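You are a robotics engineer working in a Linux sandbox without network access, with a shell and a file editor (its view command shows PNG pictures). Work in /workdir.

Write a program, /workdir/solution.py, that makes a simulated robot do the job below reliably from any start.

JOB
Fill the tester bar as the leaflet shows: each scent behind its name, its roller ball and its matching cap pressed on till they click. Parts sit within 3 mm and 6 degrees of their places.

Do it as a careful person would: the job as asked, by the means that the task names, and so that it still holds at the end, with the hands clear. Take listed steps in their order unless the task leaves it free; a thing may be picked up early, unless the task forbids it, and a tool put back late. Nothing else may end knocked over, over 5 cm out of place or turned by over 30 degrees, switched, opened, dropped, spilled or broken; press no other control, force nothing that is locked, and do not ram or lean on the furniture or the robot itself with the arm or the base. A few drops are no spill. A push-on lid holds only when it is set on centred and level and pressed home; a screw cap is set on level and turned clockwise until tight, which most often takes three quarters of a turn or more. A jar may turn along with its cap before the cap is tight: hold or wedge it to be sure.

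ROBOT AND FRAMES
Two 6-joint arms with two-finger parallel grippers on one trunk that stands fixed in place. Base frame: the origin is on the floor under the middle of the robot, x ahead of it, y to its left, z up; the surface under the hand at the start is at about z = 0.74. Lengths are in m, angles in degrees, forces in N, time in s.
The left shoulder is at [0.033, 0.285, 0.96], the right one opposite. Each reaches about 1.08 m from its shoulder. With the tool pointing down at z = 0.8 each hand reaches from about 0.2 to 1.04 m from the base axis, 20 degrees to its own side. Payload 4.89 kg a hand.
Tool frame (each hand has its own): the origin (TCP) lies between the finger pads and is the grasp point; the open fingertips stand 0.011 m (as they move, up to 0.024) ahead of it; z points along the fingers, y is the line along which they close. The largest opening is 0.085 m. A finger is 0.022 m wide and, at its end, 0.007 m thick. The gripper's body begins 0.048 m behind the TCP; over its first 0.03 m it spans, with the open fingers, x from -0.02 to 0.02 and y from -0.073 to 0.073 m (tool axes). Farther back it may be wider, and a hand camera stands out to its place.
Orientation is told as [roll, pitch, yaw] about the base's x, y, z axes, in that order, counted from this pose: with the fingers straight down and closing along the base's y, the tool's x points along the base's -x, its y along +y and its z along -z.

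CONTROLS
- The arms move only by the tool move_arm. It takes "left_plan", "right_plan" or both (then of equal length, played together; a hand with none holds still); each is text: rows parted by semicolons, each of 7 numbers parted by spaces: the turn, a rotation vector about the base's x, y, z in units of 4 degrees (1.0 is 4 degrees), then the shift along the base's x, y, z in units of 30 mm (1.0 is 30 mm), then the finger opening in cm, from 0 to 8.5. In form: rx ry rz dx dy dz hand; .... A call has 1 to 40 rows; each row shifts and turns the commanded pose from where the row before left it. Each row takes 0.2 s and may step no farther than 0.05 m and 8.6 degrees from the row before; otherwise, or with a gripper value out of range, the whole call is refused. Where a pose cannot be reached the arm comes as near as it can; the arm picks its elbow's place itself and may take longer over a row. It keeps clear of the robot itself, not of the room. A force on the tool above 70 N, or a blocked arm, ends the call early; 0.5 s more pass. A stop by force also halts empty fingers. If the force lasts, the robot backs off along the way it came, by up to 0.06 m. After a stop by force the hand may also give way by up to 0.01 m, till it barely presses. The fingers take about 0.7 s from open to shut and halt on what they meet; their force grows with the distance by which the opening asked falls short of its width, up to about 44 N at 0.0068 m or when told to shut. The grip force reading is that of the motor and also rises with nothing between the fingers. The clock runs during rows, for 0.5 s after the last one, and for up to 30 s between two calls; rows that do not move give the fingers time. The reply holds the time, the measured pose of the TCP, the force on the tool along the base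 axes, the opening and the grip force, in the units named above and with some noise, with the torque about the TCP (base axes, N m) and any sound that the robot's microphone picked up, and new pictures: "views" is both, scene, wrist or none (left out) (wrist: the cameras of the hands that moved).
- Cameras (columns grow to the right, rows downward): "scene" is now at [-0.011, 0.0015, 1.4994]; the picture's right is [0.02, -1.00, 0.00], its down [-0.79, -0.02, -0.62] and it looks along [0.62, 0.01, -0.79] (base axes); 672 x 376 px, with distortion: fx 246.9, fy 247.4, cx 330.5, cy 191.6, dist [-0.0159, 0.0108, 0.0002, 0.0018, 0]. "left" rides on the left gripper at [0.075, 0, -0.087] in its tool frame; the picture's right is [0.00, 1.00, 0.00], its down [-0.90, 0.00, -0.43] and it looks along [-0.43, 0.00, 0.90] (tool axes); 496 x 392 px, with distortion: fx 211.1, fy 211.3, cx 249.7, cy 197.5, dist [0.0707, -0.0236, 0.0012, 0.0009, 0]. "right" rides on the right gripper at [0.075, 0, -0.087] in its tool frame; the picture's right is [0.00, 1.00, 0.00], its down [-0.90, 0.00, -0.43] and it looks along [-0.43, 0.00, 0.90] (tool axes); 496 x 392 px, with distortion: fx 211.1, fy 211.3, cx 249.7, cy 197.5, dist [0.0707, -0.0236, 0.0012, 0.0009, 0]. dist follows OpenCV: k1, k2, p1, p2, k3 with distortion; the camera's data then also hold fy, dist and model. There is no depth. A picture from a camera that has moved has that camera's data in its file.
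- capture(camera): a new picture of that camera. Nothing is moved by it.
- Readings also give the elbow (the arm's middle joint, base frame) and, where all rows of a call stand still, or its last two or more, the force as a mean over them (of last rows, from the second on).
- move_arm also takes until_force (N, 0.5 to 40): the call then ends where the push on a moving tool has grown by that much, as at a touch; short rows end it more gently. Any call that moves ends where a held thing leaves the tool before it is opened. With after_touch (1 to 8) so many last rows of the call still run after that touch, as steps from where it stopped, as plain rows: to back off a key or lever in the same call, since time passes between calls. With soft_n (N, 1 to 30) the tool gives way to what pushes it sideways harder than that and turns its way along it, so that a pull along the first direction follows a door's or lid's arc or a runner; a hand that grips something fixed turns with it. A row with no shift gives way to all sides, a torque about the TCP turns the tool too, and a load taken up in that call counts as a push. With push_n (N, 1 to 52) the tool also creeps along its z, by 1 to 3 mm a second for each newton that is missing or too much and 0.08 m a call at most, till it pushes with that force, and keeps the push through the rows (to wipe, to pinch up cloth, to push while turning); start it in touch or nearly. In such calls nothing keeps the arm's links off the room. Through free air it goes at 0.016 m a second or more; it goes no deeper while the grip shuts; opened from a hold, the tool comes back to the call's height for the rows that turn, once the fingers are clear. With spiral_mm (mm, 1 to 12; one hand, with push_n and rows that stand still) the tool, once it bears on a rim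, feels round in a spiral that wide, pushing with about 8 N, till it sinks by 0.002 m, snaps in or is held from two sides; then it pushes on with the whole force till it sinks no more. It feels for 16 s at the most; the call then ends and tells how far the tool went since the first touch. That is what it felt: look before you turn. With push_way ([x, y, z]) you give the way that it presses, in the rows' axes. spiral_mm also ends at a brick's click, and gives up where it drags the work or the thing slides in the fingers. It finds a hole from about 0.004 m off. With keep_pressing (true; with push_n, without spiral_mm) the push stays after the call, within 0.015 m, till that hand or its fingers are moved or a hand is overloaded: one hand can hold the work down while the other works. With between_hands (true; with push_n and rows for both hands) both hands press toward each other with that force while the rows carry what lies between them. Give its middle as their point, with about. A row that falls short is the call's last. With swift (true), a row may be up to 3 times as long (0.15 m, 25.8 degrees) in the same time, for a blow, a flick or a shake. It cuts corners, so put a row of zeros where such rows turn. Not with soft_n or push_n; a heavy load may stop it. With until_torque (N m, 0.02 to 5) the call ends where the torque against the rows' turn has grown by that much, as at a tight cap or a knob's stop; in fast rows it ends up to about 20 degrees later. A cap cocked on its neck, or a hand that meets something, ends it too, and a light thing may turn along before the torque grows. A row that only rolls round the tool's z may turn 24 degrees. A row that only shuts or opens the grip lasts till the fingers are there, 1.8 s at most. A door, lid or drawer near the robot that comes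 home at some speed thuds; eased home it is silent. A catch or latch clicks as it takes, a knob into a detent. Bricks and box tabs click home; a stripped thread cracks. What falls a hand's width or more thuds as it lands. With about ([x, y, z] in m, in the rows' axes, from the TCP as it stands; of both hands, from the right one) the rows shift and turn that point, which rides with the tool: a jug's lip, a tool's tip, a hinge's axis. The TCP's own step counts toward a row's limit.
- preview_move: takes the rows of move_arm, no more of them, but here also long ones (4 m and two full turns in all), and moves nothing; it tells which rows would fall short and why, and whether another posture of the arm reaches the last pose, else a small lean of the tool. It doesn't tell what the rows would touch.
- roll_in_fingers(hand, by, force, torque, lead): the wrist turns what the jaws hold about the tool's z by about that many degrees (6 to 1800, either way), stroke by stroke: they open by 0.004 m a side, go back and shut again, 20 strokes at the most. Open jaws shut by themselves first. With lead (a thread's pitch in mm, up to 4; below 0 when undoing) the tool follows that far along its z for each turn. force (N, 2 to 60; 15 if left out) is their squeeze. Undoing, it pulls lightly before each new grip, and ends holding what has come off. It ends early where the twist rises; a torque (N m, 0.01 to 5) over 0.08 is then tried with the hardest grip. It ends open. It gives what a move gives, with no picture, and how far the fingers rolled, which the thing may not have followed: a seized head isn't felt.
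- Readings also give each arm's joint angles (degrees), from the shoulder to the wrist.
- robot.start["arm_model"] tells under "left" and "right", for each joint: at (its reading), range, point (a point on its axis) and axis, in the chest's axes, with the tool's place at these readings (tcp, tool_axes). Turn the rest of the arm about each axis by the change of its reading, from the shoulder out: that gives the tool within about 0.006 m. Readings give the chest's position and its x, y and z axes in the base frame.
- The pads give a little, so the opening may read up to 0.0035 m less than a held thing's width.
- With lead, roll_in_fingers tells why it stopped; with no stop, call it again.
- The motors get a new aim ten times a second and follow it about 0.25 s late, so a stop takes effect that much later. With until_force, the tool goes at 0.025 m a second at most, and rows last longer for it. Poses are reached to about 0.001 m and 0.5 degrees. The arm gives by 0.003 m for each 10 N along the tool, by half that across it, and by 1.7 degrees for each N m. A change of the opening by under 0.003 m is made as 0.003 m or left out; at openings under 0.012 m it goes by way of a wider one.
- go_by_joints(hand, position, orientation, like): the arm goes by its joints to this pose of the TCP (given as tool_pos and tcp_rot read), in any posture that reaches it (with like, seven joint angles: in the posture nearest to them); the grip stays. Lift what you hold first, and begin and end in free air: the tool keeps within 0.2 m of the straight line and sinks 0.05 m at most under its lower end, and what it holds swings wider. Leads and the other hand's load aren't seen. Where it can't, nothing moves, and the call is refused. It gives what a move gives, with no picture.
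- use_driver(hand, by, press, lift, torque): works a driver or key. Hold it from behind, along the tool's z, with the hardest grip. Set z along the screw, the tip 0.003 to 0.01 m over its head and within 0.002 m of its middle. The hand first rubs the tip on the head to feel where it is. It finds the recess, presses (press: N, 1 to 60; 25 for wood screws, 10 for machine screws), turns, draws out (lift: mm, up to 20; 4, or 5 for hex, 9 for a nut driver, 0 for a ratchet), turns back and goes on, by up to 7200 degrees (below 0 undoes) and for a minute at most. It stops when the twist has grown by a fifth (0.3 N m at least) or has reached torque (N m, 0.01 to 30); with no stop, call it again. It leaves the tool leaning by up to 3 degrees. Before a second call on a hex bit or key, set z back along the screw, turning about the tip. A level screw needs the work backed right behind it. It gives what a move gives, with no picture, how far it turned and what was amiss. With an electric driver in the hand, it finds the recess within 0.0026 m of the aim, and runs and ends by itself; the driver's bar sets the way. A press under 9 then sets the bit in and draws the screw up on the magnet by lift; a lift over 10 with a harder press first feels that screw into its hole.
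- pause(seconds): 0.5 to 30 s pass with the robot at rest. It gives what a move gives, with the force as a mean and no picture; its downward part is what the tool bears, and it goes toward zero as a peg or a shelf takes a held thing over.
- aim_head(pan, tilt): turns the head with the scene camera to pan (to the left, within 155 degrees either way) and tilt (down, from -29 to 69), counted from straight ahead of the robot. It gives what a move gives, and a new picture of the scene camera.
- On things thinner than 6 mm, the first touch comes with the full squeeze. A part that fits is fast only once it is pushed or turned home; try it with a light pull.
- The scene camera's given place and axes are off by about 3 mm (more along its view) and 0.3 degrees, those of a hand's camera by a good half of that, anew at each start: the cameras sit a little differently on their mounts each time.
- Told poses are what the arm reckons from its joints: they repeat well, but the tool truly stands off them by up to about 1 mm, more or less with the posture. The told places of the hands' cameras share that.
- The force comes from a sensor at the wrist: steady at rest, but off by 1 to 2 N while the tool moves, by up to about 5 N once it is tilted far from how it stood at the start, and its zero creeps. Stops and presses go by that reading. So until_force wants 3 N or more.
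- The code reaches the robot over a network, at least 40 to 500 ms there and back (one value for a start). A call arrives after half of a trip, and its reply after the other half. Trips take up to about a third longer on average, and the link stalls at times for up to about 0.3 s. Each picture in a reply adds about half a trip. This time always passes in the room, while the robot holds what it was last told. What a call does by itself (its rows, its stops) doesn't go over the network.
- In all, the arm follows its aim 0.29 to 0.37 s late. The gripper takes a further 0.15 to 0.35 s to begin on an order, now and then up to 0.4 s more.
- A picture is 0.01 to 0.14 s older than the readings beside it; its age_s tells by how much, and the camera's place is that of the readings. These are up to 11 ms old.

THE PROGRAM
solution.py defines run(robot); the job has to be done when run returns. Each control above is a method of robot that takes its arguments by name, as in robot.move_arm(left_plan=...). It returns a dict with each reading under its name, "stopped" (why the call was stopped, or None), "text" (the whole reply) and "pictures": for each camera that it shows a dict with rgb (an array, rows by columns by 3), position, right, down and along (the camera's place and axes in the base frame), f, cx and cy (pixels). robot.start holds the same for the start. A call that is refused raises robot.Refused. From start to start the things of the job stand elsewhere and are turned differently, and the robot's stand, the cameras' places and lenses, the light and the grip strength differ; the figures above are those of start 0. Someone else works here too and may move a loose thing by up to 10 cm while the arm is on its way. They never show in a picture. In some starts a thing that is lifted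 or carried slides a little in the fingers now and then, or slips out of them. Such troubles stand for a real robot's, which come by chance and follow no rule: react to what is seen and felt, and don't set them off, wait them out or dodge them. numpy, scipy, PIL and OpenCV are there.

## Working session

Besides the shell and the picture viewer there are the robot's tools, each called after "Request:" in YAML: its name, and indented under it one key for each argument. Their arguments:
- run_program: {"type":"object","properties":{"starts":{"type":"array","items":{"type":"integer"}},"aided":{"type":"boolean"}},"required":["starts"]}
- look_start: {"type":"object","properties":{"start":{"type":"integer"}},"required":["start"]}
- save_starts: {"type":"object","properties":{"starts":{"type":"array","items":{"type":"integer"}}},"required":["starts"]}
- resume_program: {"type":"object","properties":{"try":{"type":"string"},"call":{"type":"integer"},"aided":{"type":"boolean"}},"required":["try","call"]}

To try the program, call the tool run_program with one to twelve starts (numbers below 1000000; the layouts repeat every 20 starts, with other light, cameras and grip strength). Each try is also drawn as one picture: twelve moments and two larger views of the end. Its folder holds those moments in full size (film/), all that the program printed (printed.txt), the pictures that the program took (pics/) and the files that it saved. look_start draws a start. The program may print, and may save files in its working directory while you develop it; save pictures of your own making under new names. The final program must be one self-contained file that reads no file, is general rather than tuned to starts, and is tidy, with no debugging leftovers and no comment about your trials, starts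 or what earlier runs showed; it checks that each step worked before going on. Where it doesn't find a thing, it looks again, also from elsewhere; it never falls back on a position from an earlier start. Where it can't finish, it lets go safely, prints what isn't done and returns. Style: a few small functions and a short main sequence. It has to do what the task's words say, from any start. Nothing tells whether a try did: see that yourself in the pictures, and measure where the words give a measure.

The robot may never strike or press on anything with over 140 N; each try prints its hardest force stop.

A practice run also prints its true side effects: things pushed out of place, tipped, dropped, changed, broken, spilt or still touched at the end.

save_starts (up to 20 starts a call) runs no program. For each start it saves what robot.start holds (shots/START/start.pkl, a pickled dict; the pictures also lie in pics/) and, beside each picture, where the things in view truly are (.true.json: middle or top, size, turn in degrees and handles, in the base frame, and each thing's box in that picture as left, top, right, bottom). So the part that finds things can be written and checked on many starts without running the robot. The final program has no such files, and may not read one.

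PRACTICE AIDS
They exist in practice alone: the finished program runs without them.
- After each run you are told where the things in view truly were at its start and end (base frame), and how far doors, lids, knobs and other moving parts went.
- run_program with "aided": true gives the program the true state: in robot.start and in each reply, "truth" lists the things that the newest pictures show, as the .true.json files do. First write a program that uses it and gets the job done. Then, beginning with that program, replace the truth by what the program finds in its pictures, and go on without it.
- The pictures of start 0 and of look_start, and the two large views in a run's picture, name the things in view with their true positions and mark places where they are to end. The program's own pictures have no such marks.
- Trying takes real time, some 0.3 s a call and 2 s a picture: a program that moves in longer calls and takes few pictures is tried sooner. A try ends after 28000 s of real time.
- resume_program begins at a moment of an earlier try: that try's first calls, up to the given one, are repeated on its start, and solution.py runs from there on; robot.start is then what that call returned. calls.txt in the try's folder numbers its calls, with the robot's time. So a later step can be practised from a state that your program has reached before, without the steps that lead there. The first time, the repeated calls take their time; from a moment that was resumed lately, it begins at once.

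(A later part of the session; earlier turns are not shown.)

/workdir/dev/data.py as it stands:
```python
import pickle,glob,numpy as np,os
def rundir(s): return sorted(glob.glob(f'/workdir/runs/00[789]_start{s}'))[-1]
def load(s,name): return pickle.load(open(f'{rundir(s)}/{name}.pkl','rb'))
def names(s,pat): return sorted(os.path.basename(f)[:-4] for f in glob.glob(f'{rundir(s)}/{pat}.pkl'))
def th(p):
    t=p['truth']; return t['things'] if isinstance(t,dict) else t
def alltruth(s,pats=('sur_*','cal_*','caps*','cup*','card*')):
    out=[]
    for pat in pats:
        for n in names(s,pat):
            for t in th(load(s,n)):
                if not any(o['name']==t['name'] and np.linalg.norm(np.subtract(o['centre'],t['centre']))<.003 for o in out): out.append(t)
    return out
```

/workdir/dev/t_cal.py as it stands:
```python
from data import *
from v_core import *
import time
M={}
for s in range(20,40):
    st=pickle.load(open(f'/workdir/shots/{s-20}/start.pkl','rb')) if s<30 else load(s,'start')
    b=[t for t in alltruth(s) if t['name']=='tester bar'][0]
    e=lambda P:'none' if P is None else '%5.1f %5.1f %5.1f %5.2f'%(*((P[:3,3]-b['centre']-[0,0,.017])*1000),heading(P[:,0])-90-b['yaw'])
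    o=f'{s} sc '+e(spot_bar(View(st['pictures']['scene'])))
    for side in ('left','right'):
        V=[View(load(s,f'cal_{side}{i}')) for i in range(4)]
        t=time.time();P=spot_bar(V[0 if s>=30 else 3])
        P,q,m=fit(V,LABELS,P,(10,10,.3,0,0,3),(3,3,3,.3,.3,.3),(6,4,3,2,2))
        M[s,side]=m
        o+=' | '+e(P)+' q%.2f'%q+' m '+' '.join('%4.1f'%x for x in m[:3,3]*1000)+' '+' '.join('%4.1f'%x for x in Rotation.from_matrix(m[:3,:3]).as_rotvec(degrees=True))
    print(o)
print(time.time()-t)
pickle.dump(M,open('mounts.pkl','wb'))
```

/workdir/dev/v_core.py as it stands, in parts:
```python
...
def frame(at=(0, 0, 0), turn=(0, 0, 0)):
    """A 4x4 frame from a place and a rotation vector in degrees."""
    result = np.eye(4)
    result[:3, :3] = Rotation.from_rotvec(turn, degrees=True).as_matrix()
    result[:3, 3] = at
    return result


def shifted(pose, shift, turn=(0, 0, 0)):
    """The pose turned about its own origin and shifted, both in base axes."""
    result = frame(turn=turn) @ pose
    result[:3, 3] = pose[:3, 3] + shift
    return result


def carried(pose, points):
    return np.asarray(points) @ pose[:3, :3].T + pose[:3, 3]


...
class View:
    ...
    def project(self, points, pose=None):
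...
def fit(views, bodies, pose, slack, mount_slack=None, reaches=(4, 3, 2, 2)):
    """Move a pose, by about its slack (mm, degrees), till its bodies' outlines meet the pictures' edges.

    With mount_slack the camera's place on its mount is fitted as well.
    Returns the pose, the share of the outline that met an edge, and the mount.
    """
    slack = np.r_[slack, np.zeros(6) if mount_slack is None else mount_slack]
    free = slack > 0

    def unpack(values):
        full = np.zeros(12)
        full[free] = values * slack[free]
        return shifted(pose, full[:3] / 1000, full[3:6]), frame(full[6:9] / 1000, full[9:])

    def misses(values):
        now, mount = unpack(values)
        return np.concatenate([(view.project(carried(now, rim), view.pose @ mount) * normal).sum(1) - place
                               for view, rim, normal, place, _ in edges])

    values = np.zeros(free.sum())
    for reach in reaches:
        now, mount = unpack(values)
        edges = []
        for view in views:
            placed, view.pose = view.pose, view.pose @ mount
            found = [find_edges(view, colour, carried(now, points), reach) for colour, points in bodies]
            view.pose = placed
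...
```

View /tmp/a.png

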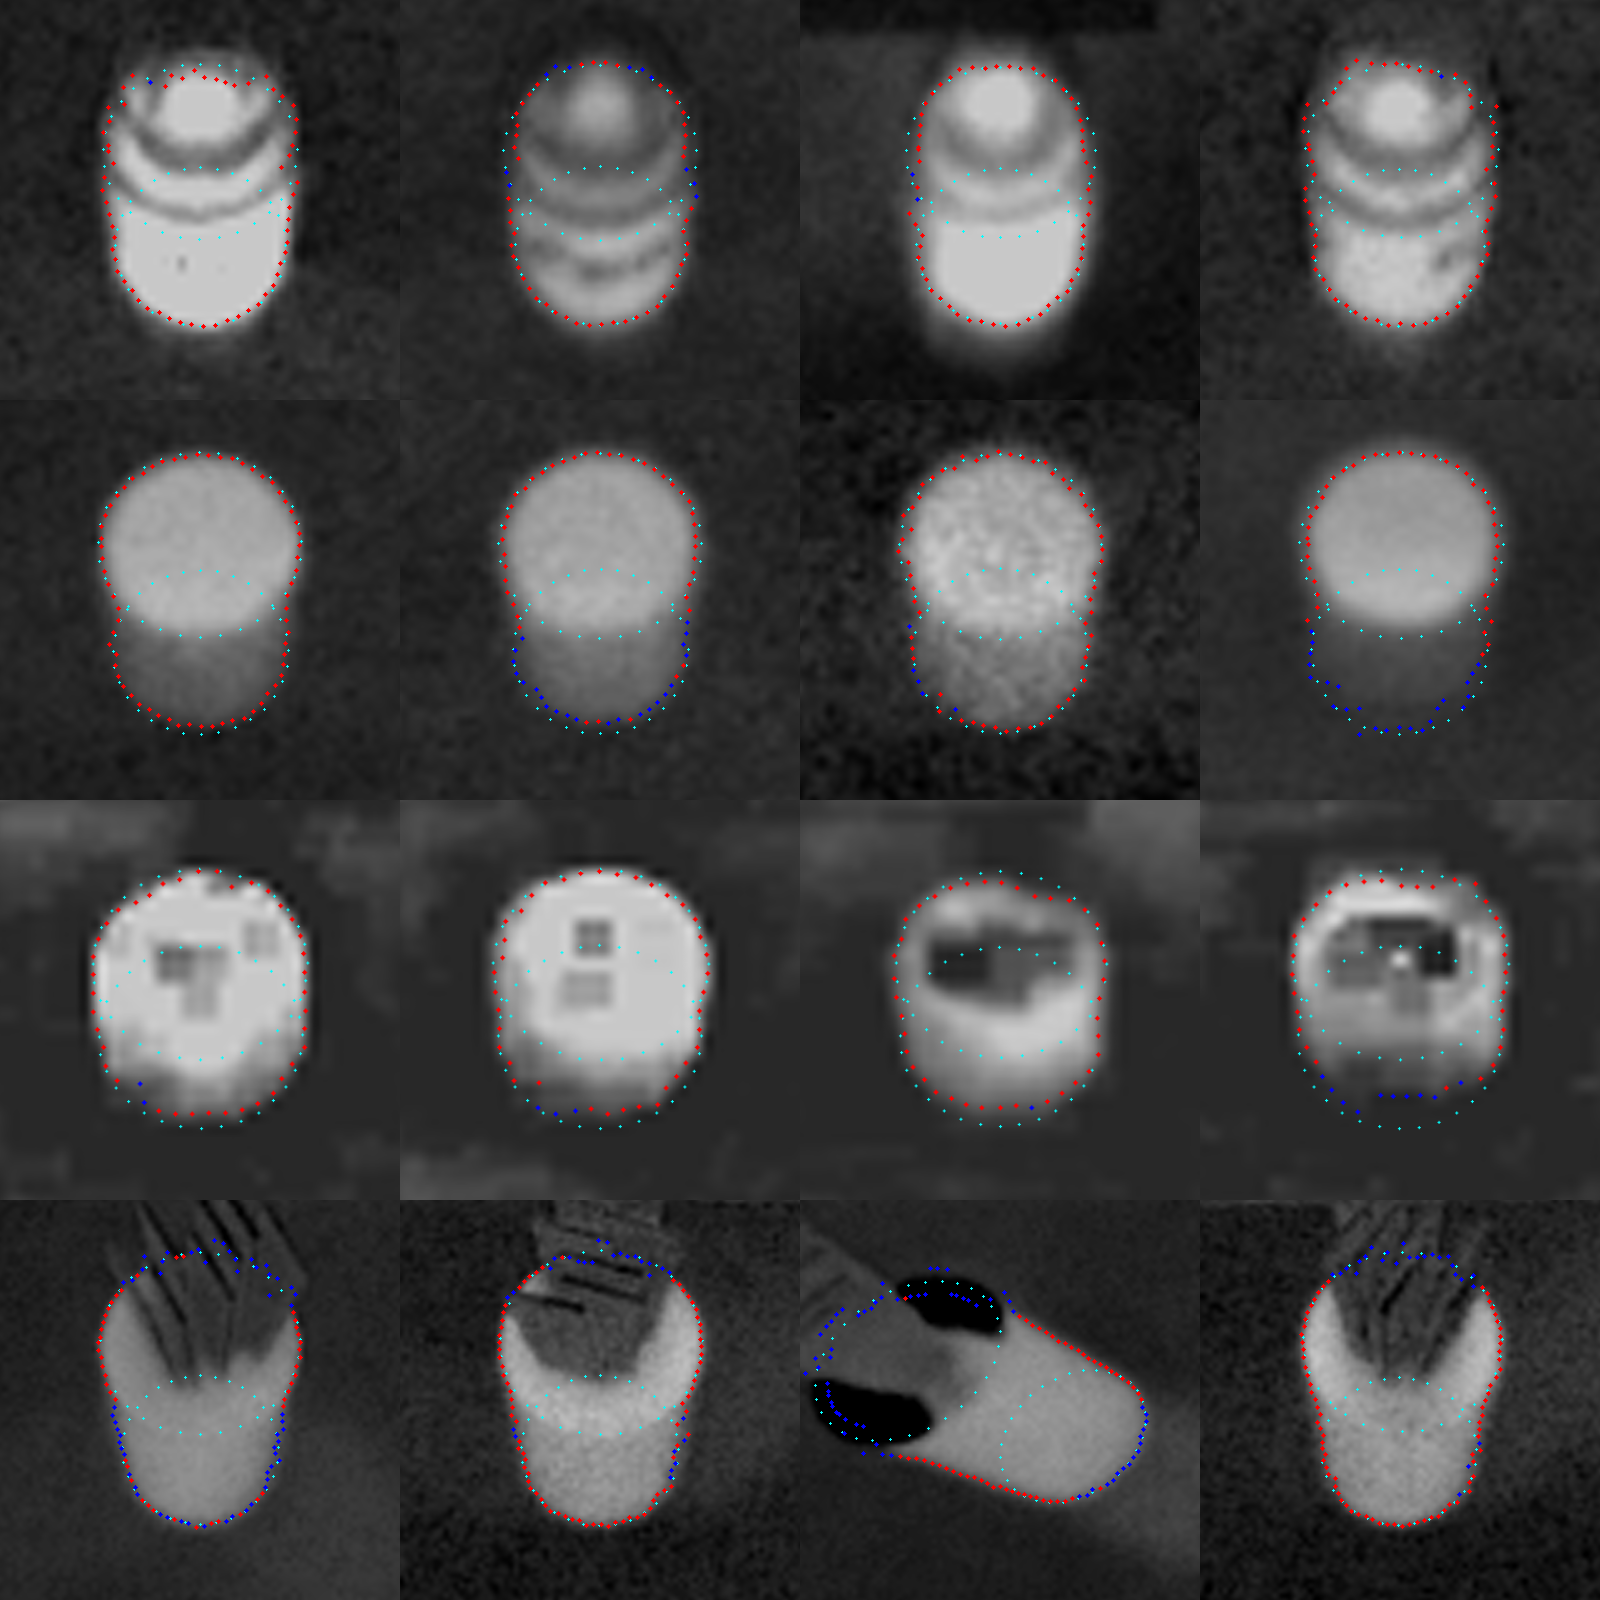

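```bash
cd /workdir/dev; python - <<'E'
from zoom import *
for s in range(30,40):
    last={}
    order=[f'cal_left{i}' for i in range(4)]+names(s,'sur_left*')+names(s,'card*')+[f'cal_right{i}' for i in range(4)]+names(s,'sur_right*')+names(s,'caps*')+['cup0','cup1']
    for n in order:
        p=load(s,n)
        for t in th(p):
            if 'roller' in t['name'] or 'tester cap' in t['name']: continue
            c=np.array(t['centre'])
            if t['name'] in last and norm(c-last[t['name']])>.003: print(s,n,t['name'],last[t['name']],c,t['yaw'],'tcp',p['p'])
            last[t['name']]=c
E
python - <<'E'
s=open('/workdir/dev/v_core.py').read()
s=s.replace("""    slack = np.r_[slack, np.zeros(6) if mount_slack is None else mount_slack]
    free = slack > 0

    def unpack(values):
        full = np.zeros(12)
        full[free] = values * slack[free]
        return shifted(pose, full[:3] / 1000, full[3:6]), frame(full[6:9] / 1000, full[9:])

    def misses(values):
        now, mount = unpack(values)
        return np.concatenate([(view.project(carried(now, rim), view.pose @ mount) * normal).sum(1) - place
                               for view, rim, normal, place, _ in edges])
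""","""    slack = np.r_[slack, np.zeros(6) if mount_slack is None else mount_slack, 0.5]
    free = slack > 0

    def unpack(values):
        full = np.zeros(13)
        full[free] = values * slack[free]
        return shifted(pose, full[:3] / 1000, full[3:6]), frame(full[6:9] / 1000, full[9:12])

    def misses(values):
        now, mount = unpack(values)
        blur = values[-1] * slack[-1]
        return np.concatenate([(view.project(carried(now, rim), view.pose @ mount) * normal).sum(1) - place + blur
                               for view, rim, normal, place, _ in edges])
""")
open('/workdir/dev/v_core.py','w').write(s)
E
python t_cal.py | awk '{a+=$8;b+=$9;c+=$21;d+=$22} END{print a/20,b/20,c/20,d/20}'; python t_hov.py
```

```text
-0.055 -0.025 0.14 -0.13
bottle [0.022 0.054] 33 xy mean [-1.33 -0.45] sd [0.76 0.49] max [3.  1.6] q [0.34 0.73] lk [0.69 0.73 0.88] dz,dx [-2.74  1.28] [0.48 0.28]
bottle [0.022 0.052] 33 xy mean [-0.67 -0.42] sd [0.66 0.48] max [2.5 1.7] q [0.37 0.74] lk [0.72 0.77 0.91] dz,dx [-1.92  0.91] [0.4  0.31]
bottle [0.022 0.05 ] 33 xy mean [-0.05 -0.38] sd [0.66 0.51] max [1.7 1.9] q [0.39 0.74] lk [0.75 0.8  0.93] dz,dx [-1.02  0.48] [0.4  0.21]
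bottle [0.022 0.048] 33 xy mean [ 0.49 -0.39] sd [0.65 0.51] max [1.6 2. ] q [0.39 0.74] lk [0.79 0.83 0.94] dz,dx [-0.26  0.12] [0.38 0.17]
roller [0.008 0.018] 21 xy mean [-0.27 -0.37] sd [0.53 0.71] max [1.1 1.8] q [0.65 0.8 ] lk [0.68 0.77 0.84] dz,dx [-0.88  0.45] [0.18 0.09]
roller [0.0085 0.0175] 21 xy mean [-0.14 -0.38] sd [0.53 0.71] max [1.3 1.9] q [0.67 0.81] lk [0.68 0.78 0.86] dz,dx [-0.64  0.32] [0.15 0.08]
roller [0.009 0.019] 21 xy mean [-0.79 -0.39] sd [0.54 0.69] max [1.5 1.8] q [0.64 0.79] lk [0.68 0.76 0.84] dz,dx [-1.06  0.55] [0.18 0.1 ]
cap [0.    0.032] 25 xy mean [-0.46 -0.42] sd [0.55 0.67] max [1.5 1.9] q [0.57 0.74] lk [0.74 0.86 0.9 ] dz,dx [-1.28  0.6 ] [0.47 0.24]
cup [0.    0.056] 10 xy mean [ 0.4  -0.28] sd [0.7  0.75] max [1.8 1.8] q [0.02 0.5 ] lk [0.   0.49 0.63] dz,dx [ 0.05 -0.09] [0.62 0.16]
```

```bash
cd /workdir; ls; ls dev; cat dev/v_core.py
```

```text
dev
pics
runs
shots
solution.py
start0
a.png
anom.py
b.png
c.png
col1.py
data.py
e1.py
e2.py
e3.py
e4.py
e5.py
e6.py
geo.py
lib0.py
m0.png
m1.png
m2.png
m3.png
m4.png
mont.py
mounts.pkl
st1.py
t_cal.py
t_end.py
t_hov.py
t_par.py
t_rep.py
t_z.py
tile.py
truth.py
up.py
v_core.py
v_parts.py
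zoom.py
"""Fill a scent tester bar: bottles, roller balls, caps, blotter cup and header card."""
import itertools

import cv2
import numpy as np
from numpy.linalg import inv, norm
from scipy.optimize import least_squares
from scipy.spatial import cKDTree
from scipy.spatial.transform import Rotation

TABLE = 0.74
BAR_TOP = TABLE + 0.034
# A colour is a hue and the spread allowed about it, in degrees; the scents run from left to right.
SCENTS = dict(peony=(324, 32), rose=(358, 30), fern=(120, 60), lilac=(264, 42), lagoon=(216, 42), honey=(47, 26))
TAN, CRIMSON, PALE = (26, 28), (354, 36), None
UP = np.array([0.0, 0.0, 1.0])


# ---------------------------------------------------------------- geometry

def frame(at=(0, 0, 0), turn=(0, 0, 0)):
    """A 4x4 frame from a place and a rotation vector in degrees."""
    result = np.eye(4)
    result[:3, :3] = Rotation.from_rotvec(turn, degrees=True).as_matrix()
    result[:3, 3] = at
    return result


def shifted(pose, shift, turn=(0, 0, 0)):
    """The pose turned about its own origin and shifted, both in base axes."""
    result = frame(turn=turn) @ pose
    result[:3, 3] = pose[:3, 3] + shift
    return result


def carried(pose, points):
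    return np.asarray(points) @ pose[:3, :3].T + pose[:3, 3]


def unit(vector):
    return vector / norm(vector)


def heading(vector):
    return np.degrees(np.arctan2(vector[1], vector[0]))


def rings(*circles, count=32):
    """Points on circles (radius, height) about the z axis."""
    angle = np.linspace(0, 2 * np.pi, count, endpoint=False)
    return np.array([(r * np.cos(a), r * np.sin(a), z) for r, z in circles for a in angle])


def lattice(xs, ys, zs):
    return np.array(list(itertools.product(xs, ys, zs)), float)


# ---------------------------------------------------------------- pictures

class View:
    """A white-balanced picture with its camera."""

    def __init__(self, picture, mount=np.eye(4)):
        told = np.eye(4)
        told[:3] = np.transpose([picture[k] for k in ("right", "down", "along", "position")])
        self.told, self.pose = told, told @ mount
        self.lens = np.array([[picture["f"], 0, picture["cx"]],
                              [0, picture["fy"], picture["cy"]], [0, 0, 1]])
        self.dist = np.array(picture["dist"], float)
        rgb = np.float32(picture["rgb"])
        light = rgb.sum(2)
        self.rgb = rgb / np.median(rgb[light >= np.percentile(light, 70)], axis=0)
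        self.grey = self.rgb.mean(2)
        dark = np.uint8(cv2.blur(self.rgb.max(2), (3, 3)) < 0.27)
        _, regions = cv2.connectedComponents(cv2.morphologyEx(dark, cv2.MORPH_OPEN, np.ones((5, 5))))
        hand = np.isin(regions, regions[-3]) & (regions > 0)
        self.clear = np.float32(cv2.dilate(np.uint8(hand), np.ones((5, 5))) == 0)
        self.keys, self.masks = {}, {}

    def project(self, points, pose=None):
        pose = self.pose if pose is None else pose
        local = (points - pose[:3, 3]) @ pose[:3, :3]
        x, y = np.moveaxis(np.clip(local[..., :2] / np.maximum(local[..., 2:], 1e-3), -1.9, 1.9), -1, 0)
        k1, k2, p1, p2 = self.dist[:4]
        r = x * x + y * y
        gain = 1 + np.minimum(r, 3.5) * (k1 + k2 * np.minimum(r, 3.5))
        bent = np.stack([x * gain + 2 * p1 * x * y + p2 * (r + 2 * x * x),
                         y * gain + 2 * p2 * x * y + p1 * (r + 2 * y * y)], -1)
        return bent * self.lens.diagonal()[:2] + self.lens[:2, 2]

    def at_height(self, pixels, z):
        """Where the rays through these pixels meet a level plane."""
        flat = cv2.undistortPoints(np.float64(pixels).reshape(-1, 1, 2), self.lens, self.dist)[:, 0]
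        rays = np.c_[flat, np.ones(len(flat))] @ self.pose[:3, :3].T
        return self.pose[:3, 3] + rays * ((z - self.pose[2, 3]) / np.minimum(rays[:, 2:], -1e-3))

    def key(self, colour):
        """An image that is high where the picture has this colour; PALE means small light spots."""
        if colour not in self.keys and colour is PALE:
            filled = cv2.morphologyEx(self.grey, cv2.MORPH_CLOSE, np.ones((3, 3)))
            self.keys[colour] = cv2.morphologyEx(filled, cv2.MORPH_TOPHAT, np.ones((25, 25)))
        elif colour not in self.keys:
            own = cv2.cvtColor(np.float32([[[colour[0], 1, 1]]]), cv2.COLOR_HSV2RGB)[0, 0]
            own = unit(own - own.mean())
            other = abs(self.rgb @ np.cross(own, unit(np.ones(3))))
            self.keys[colour] = np.float32(self.rgb @ own - other / np.tan(np.radians(colour[1])))
        return self.keys[colour]

    def mask(self, colour):
        if colour not in self.masks:
            self.masks[colour] = cv2.blur(self.key(colour), (3, 3)) > 0.04 + 0.05 * self.grey
        return self.masks[colour]

    def overlap(self, colour, coloured, whole):
        """How well a body's coloured part matches a patch, from 0 to 1; None if it is out of sight."""
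        outlines = [self.project(points) for points in (coloured, whole)]
        pad = int(max(2, 0.2 * np.ptp(outlines[0], axis=0).min()))
        low, high = np.int32(outlines[1].min(0)) - pad, np.int32(outlines[1].max(0)) + pad + 2
        if (low < 0).any() or (high > self.grey.shape[::-1]).any():
            return None
        inside, body = (cv2.fillConvexPoly(np.zeros((high - low)[::-1], np.uint8),
                                           cv2.convexHull(np.int32((pixels - low) * 16)), 1, shift=4)
                        for pixels in outlines)
        window = np.s_[low[1]:high[1], low[0]:high[0]]
        clear, patch = self.clear[window], self.mask(colour)[window]
        around = (cv2.dilate(body, np.ones((2 * pad + 1,) * 2)) - body) * clear
        if (inside * clear).sum() < 0.7 * inside.sum():
            return None
        return (inside * clear * patch).sum() / (inside * clear + around * patch).sum()

    def blobs(self, colour, z):
        """The middles of the patches of this colour, taken to lie at height z."""
        _, _, stats, middles = cv2.connectedComponentsWithStats(np.uint8(self.mask(colour)))
        middles = middles[1:][stats[1:, cv2.CC_STAT_AREA] >= 12]
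        return self.at_height(middles, z) if len(middles) else np.zeros((0, 3))


def sample(image, pixels):
    pixels = np.float32(pixels)
    return cv2.remap(image, pixels[..., 0], pixels[..., 1], cv2.INTER_LINEAR)


def find_edges(view, colour, points, reach):
    """Match the outline of a convex body to the picture: points, normals, edge places, weights."""
    pixels = view.project(points)
    hull = cv2.convexHull(np.float32(pixels), returnPoints=False).ravel()
    first, second = hull, np.roll(hull, -1)
    sides = pixels[second] - pixels[first]
    length = norm(sides, axis=1) + 1e-9
    along = np.arange(0.5, length.sum(), max(1.5, length.sum() / 150))
    side = np.searchsorted(np.cumsum(length), along)
    share = ((np.cumsum(length)[side] - along) / length[side])[:, None]
    rim = points[first[side]] * share + points[second[side]] * (1 - share)
    normal = sides[side, ::-1] * (1, -1) / length[side, None]
    steps = np.arange(-reach - 1, reach + 1.1, 0.5)
    probes = view.project(rim)[:, None] + normal[:, None] * steps[:, None]
    profile = sample(view.key(colour), probes)
    fall = profile[:, :-2] - profile[:, 2:]
    peak = np.argmax(fall[:, 1:-1] * np.exp(-0.5 * (steps[2:-2] / reach) ** 2), axis=1) + 1
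    mass = np.maximum(fall - 0.5 * fall[np.arange(len(peak)), peak, None], 0)
    mass *= abs(steps[1:-1] - steps[peak + 1, None]) <= 1.5
    offset = mass @ steps[1:-1] / (mass.sum(1) + 1e-9)
    weight = np.clip(fall[np.arange(len(peak)), peak] / 0.08, 0, 1) * (sample(view.clear, probes).min(1) > 0.99)
    return rim, normal, (view.project(rim) * normal).sum(1) + offset, weight


def fit(views, bodies, pose, slack, mount_slack=None, reaches=(4, 3, 2, 2)):
    """Move a pose, by about its slack (mm, degrees), till its bodies' outlines meet the pictures' edges.

    With mount_slack the camera's place on its mount is fitted as well.
    Returns the pose, the share of the outline that met an edge, and the mount.
    """
    slack = np.r_[slack, np.zeros(6) if mount_slack is None else mount_slack, 0.5]
    free = slack > 0

    def unpack(values):
        full = np.zeros(13)
        full[free] = values * slack[free]
        return shifted(pose, full[:3] / 1000, full[3:6]), frame(full[6:9] / 1000, full[9:12])

    def misses(values):
        now, mount = unpack(values)
        blur = values[-1] * slack[-1]
        return np.concatenate([(view.project(carried(now, rim), view.pose @ mount) * normal).sum(1) - place + blur
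                               for view, rim, normal, place, _ in edges])

    values = np.zeros(free.sum())
    for reach in reaches:
        now, mount = unpack(values)
        edges = []
        for view in views:
            placed, view.pose = view.pose, view.pose @ mount
            found = [find_edges(view, colour, carried(now, points), reach) for colour, points in bodies]
            view.pose = placed
            rim, normal, place, weight = map(np.concatenate, zip(*found))
            edges.append((view, carried(inv(now), rim), normal, place, weight))
        weight = np.concatenate([edge[-1] for edge in edges])
        for _ in range(3):
            miss = misses(values)
            trust = weight / (1 + (miss / (0.3 * reach)) ** 2)
            slope = np.transpose([(misses(values + step) - miss) / 0.01 for step in 0.01 * np.eye(len(values))])
            values = values - np.linalg.solve((slope.T * trust) @ slope + np.eye(len(values)),
                                              slope.T @ (trust * miss) + values)
    now, mount = unpack(values)
    return now, (weight * (abs(misses(values)) < 1)).sum() / max((weight > 0).sum(), 20), mount


# ---------------------------------------------------------------- the bar
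# Its frame lies in the middle of its top: x toward the back, y to the left.

SOCKETS = {scent: np.array([-0.004, 0.132 - 0.044 * i, -0.024]) for i, scent in enumerate(SCENTS)}
LABELS = [(SCENTS[scent], lattice((-0.043, -0.021), socket[1] + np.array([-0.019, 0.019]), [0]))
          for scent, socket in SOCKETS.items()]


def spot_bar(view):
    """The rough frame of the bar from its row of coloured names, or None."""
    names = np.array([points.mean(0) for _, points in LABELS])
    blobs = [view.blobs(colour, BAR_TOP) for colour, _ in LABELS]
    best, best_score = None, 3.0
    for i, j in itertools.combinations(range(len(names)), 2):
        for a, b in itertools.product(blobs[i], blobs[j]):
            if abs(norm(a - b) / norm(names[i] - names[j]) - 1) < 0.1:
                pose = frame(turn=UP * (heading(a - b) - 90))
                pose[:3, 3] = (a + b) / 2 - carried(pose, (names[i] + names[j]) / 2)
                score = sum(np.exp(-(norm(found - name, axis=1).min() / 0.012) ** 2)
                            for found, name in zip(blobs, carried(pose, names)) if len(found))
                if score > best_score:
                    best, best_score = pose, score
    return best


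def stereo(a, b):
    """Points on the things that two neighbouring views both show."""
    base, focal = b.pose[:3, 3] - a.pose[:3, 3], 240.0
    ahead = unit(np.cross(base, np.cross((0.15, 0, -1), base)))
    u, v = np.mgrid[-300:300, -260:260].transpose(0, 2, 1) / focal
    rays = u[..., None] * unit(base) + v[..., None] * np.cross(ahead, unit(base)) + ahead
    maps = [view.project(view.pose[:3, 3] + rays) for view in (a, b)]
    images = [np.uint8(np.clip(sample(cv2.GaussianBlur(view.rgb, (0, 0), 0.7), pixels) * 170, 0, 255))
              for view, pixels in zip((a, b), maps)]
    matcher = cv2.StereoSGBM_create(16, 64, 5, P1=600, P2=2400, disp12MaxDiff=1, uniquenessRatio=15,
                                    speckleWindowSize=60, speckleRange=1, mode=cv2.STEREO_SGBM_MODE_HH)
    shift = matcher.compute(*images) / 16
    textured = abs(cv2.Sobel(images[0].mean(2), cv2.CV_64F, 1, 0)) > 24
    good = (shift > 17) & textured & (cv2.erode(sample(a.clear, maps[0]), np.ones((7, 7))) > 0.99)
    points = a.pose[:3, 3] + rays[good] * (focal * norm(base) / shift[good])[:, None]
    return thinned(points[points[:, 2] > TABLE + 0.009], 0.003)


def thinned(points, cell):
    return points[np.unique(np.round(points / cell), axis=0, return_index=True)[1]]


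def relief(views):
    """The points above the table on which at least two pairs of views agree."""
    clouds = [stereo(a, b) for a, b in zip(views[::2], views[1::2])]
    points = np.vstack(clouds)
    votes = sum(cKDTree(cloud).query(points, distance_upper_bound=0.005)[0] < 1 for cloud in clouds if len(cloud))
    return thinned(points[votes >= 2], 0.003)
```

```bash
cd /workdir; cat dev/v_parts.py; cat dev/lib0.py
```

```text
from v_core import *
from collections import namedtuple
Kind = namedtuple("Kind", "name radius height foot coloured whole")
def cylinder(name, radius, height, low, high, foot=TABLE):
    return Kind(name, radius, height, foot, rings((radius, low), (radius, high)), rings((radius, 0), (radius, height)))
BOTTLE = cylinder("bottle", 0.010, 0.066, 0.022, 0.052)
CAP = cylinder("cap", 0.0108, 0.032, 0, 0.032)
ROLLER = cylinder("roller", 0.0065, 0.023, 0.008, 0.018, TABLE + 0.006)
CUP = cylinder("cup", 0.0168, 0.089, 0, 0.056)

def overlaps(views, kind, colour, pose):
    coloured, whole = carried(pose, kind.coloured), carried(pose, kind.whole)
    return np.array([view.overlap(colour, coloured, whole) for view in views], float)

def likeness(views, kind, colour, pose):
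    """The overlap with the pictures in the better half of the views that show the place."""
    seen = overlaps(views, kind, colour, pose)
    seen = np.sort(seen[seen >= 0])[::-1]
    count = max(min(2, len(views)), (len(seen) + 1) // 2)
    return seen[:count].sum() / count

def resting(kind, middle, toward=None):
    """The frame of a part that stands, or lies with its top toward that heading, with its outline's middle there."""
    pose = frame() if toward is None else frame(turn=UP * toward) @ frame(turn=(0, 90, 0))
    pose[:3, 3] = middle - carried(pose, kind.coloured.mean(0))
    return pose

def search(views, kind, colour, lying, allowed=lambda p: True, keep=4):
    z = TABLE + kind.radius if lying else kind.foot + kind.coloured[:, 2].mean()
    spots = thinned(np.vstack([view.blobs(colour, z) for view in views]), 0.006)
    guesses = [resting(kind, spot, toward) for spot in spots if allowed(spot) for toward in ((0, 45, 90, 135) if lying else (None,))]
    guesses = sorted(((likeness(views, kind, colour, pose), i, pose) for i, pose in enumerate(guesses)), reverse=True)
    found = []
    for score, _, pose in guesses:
        if len(found) == keep or score < 0.3:
            break
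        if all(norm(carried(pose, kind.coloured.mean(0)) - carried(other, kind.coloured.mean(0))) > 0.015 for _, other in found):
            good = [view for view, value in zip(views, overlaps(views, kind, colour, pose)) if value > 0.5 * score]
            pose, q, _ = fit(good, [(colour, kind.coloured)], pose, (5, 5, 0.5, 0, 0, 20 * lying))
            found.append((likeness(views, kind, colour, pose), pose))
    return sorted(found, key=lambda item: -item[0])

def tops(cloud,kind,pose):
    w=carried(pose,kind.whole);c=w.mean(0);d=norm(cloud[:,:2]-c[:2],axis=1)
    z=cloud[d<kind.radius,2];ring=cloud[(d>kind.radius+.012)&(d<kind.radius+.022),2]
    return (np.percentile(z,85)-w[:,2].max())*1000 if len(z)>3 else -99,len(z),(ring>w[:,2].max()-.012).sum()

def end_shade(views, kind, pose, top):
    """How bright the middle of one end of a lying part is against its side."""
    outward = pose[:3, 2] * (1 if top else -1)
    end = carried(pose, rings((0.002, kind.height * top), (0.005, kind.height * top), count=8))
    side = carried(pose, lattice([-kind.radius], (-0.003, 0, 0.003), np.linspace(0.2, 0.8, 5) * kind.height))
    shades, weights = [], []
    for view in views:
        sight = view.pose[:3, 3] - end[0]
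        pixels = view.project(np.vstack([end, side]))[None]
        if unit(sight) @ outward > 0.25 and sample(view.clear, pixels).min() > 0.99:
            light = sample(view.rgb.max(2), pixels)[0]
            shades.append(np.median(light[:len(end)]) / np.median(light[len(end):]))
            weights.append(unit(sight) @ outward / norm(sight))
    return shades, weights

CARD_HEIGHT = 0.130
CARD_TOP = TABLE + 0.134
_ARC = np.linspace(0, np.pi, 9)
SCALLOPS = [(CRIMSON, np.c_[np.full(9, -0.0015), y + 0.007 * np.cos(_ARC), CARD_HEIGHT - 0.008 * np.sin(_ARC)])
            for y in (np.arange(12) - 5.5) * 0.17 / 12]

def spot_card(views):
    """The frame of the header card (foot, x to its back) from its crimson top edge, or None."""
    grid = np.stack(np.meshgrid(np.arange(0.25, 1.05, 0.002), np.arange(-0.55, 0.55, 0.002), [CARD_TOP - 0.003]), -1)[:, :, 0]
    votes = sum(sample(np.float32(view.mask(CRIMSON)), view.project(grid)) for view in views)
    count, regions = cv2.connectedComponents(cv2.morphologyEx(np.uint8(votes >= min(2.5, len(views) - 0.5)), cv2.MORPH_CLOSE, np.ones((5, 5))))
    best, best_share = None, 0.3
    for region in range(1, count):
        points = grid[regions == region]
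        along = np.linalg.svd(points - points.mean(0), full_matrices=False)[2][0]
        reach = (points - points.mean(0)) @ along
        if 0.15 < np.ptp(reach) < 0.19:
            middle = points.mean(0) + along * (reach.min() + reach.max()) / 2
            pose = frame(middle - UP * (CARD_HEIGHT - 0.003), UP * (heading(along) % 180 - 90))
            front = [view for view in views if carried(inv(pose), view.pose[:3, 3])[0] < -0.05]
            pose, share, _ = fit(front, SCALLOPS, pose, (3, 3, 1, 0, 0, 2), reaches=(3, 2, 2))
            if share > best_share:
                best, best_share = pose, share
    return best, best_share
import numpy as np, cv2, pickle, time
from scipy.spatial.transform import Rotation as Rot
R0=np.diag([-1.,1.,-1.])
def rot(roll=0,pitch=0,yaw=0):
    return Rot.from_euler('xyz',[roll,pitch,yaw],degrees=True).as_matrix()@R0
class Arm:
    def __init__(s,robot,side):
        s.r=robot; s.side=side; s.take(robot.start); s.open=s.width
    def take(s,d):
        s.d=d; s.p=np.array(d[s.side+'_tool_pos']); s.R=rot(*d[s.side+'_tcp_rot']); s.width=d[s.side+'_gripper_width']
        s.F=np.array(d[s.side+'_ft_force'])
    def rows(s,way,step=0.045,opening=None):
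        rows=[];p,R=s.p,s.R
        for w in way:
            q=np.array(w[0],float);Q=R if len(w)<2 or w[1] is None else w[1]
            if len(w)>2: s.open=w[2]
            rv=Rot.from_matrix(Q@R.T).as_rotvec(degrees=True)
            n=int(max(1,np.ceil(np.linalg.norm(q-p)/step),np.ceil(np.linalg.norm(rv)/8.4)))
            rows+=[list(rv/n/4)+list((q-p)/n/0.03)+[min(8.5,s.open*100)]]*n
            p,R=q,Q
        return rows
    def go(s,*way,step=0.045,views='none',**k):
        rows=s.rows(way,step)
        while rows:
            part,rows=rows[:40],rows[40:]
            d=s.r.move_arm(**{s.side+'_plan':';'.join(' '.join('%.4f'%v for v in r) for r in part)},views=views if not rows else 'none',**k)
            s.take(d)
            if d['stopped']: print('STOP',d['stopped']);break
        return d
    def show(s,tag=''):
        print(tag,s.side,'t=%.1f'%s.d['time_s'],s.p,s.d[s.side+'_tcp_rot'],'F',s.F,'w',s.width,s.d[s.side+'_grip_force'],[l for l in s.d['text'].split('\n') if not l.startswith(('left_','right_','chest','head','time_s'))])
    def snap(s,name):
        d=s.r.capture(camera=s.side); pic=d['pictures'][s.side]
        pic=dict(pic,p=s.p,R=s.R,truth=d.get('truth'))
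        pickle.dump(pic,open(name+'.pkl','wb')); cv2.imwrite(name+'.png',pic['rgb'][...,::-1])
        return pic
def info(a,tag=''):
    d=a.d
    ex=[l for l in d['text'].split('\n') if not l.startswith(('left_','right_','chest','head','time_s','left joints','right joints'))]
    print(tag,'t=%.1f'%d['time_s'],a.p,d[a.side+'_tcp_rot'],'F',a.F,'M',d[a.side+'_moment'],'w',a.width,d[a.side+'_grip_force'],ex,{k:v for k,v in d.items() if not k.startswith(('left_','right_','chest','head','time_s','text','pictures','truth','left j','right j')) and v})
def tr(a,name):
    t=a.r.capture(camera='scene')['truth']
    t=t['things'] if isinstance(t,dict) else t
    for x in t:
        if any(n in x['name'] for n in name.split(',')): print('    ',x['name'],x['centre'],x['yaw'],x['tilt'],x['foot_top_z'])
def tt(a,name):
    t=a.d['truth']
    t=t['things'] if isinstance(t,dict) else t
    for x in t:
        if any(n in x['name'] for n in name.split(',')): print('    ',x['name'],x['centre'],x['yaw'],x['tilt'],x['foot_top_z'])
```

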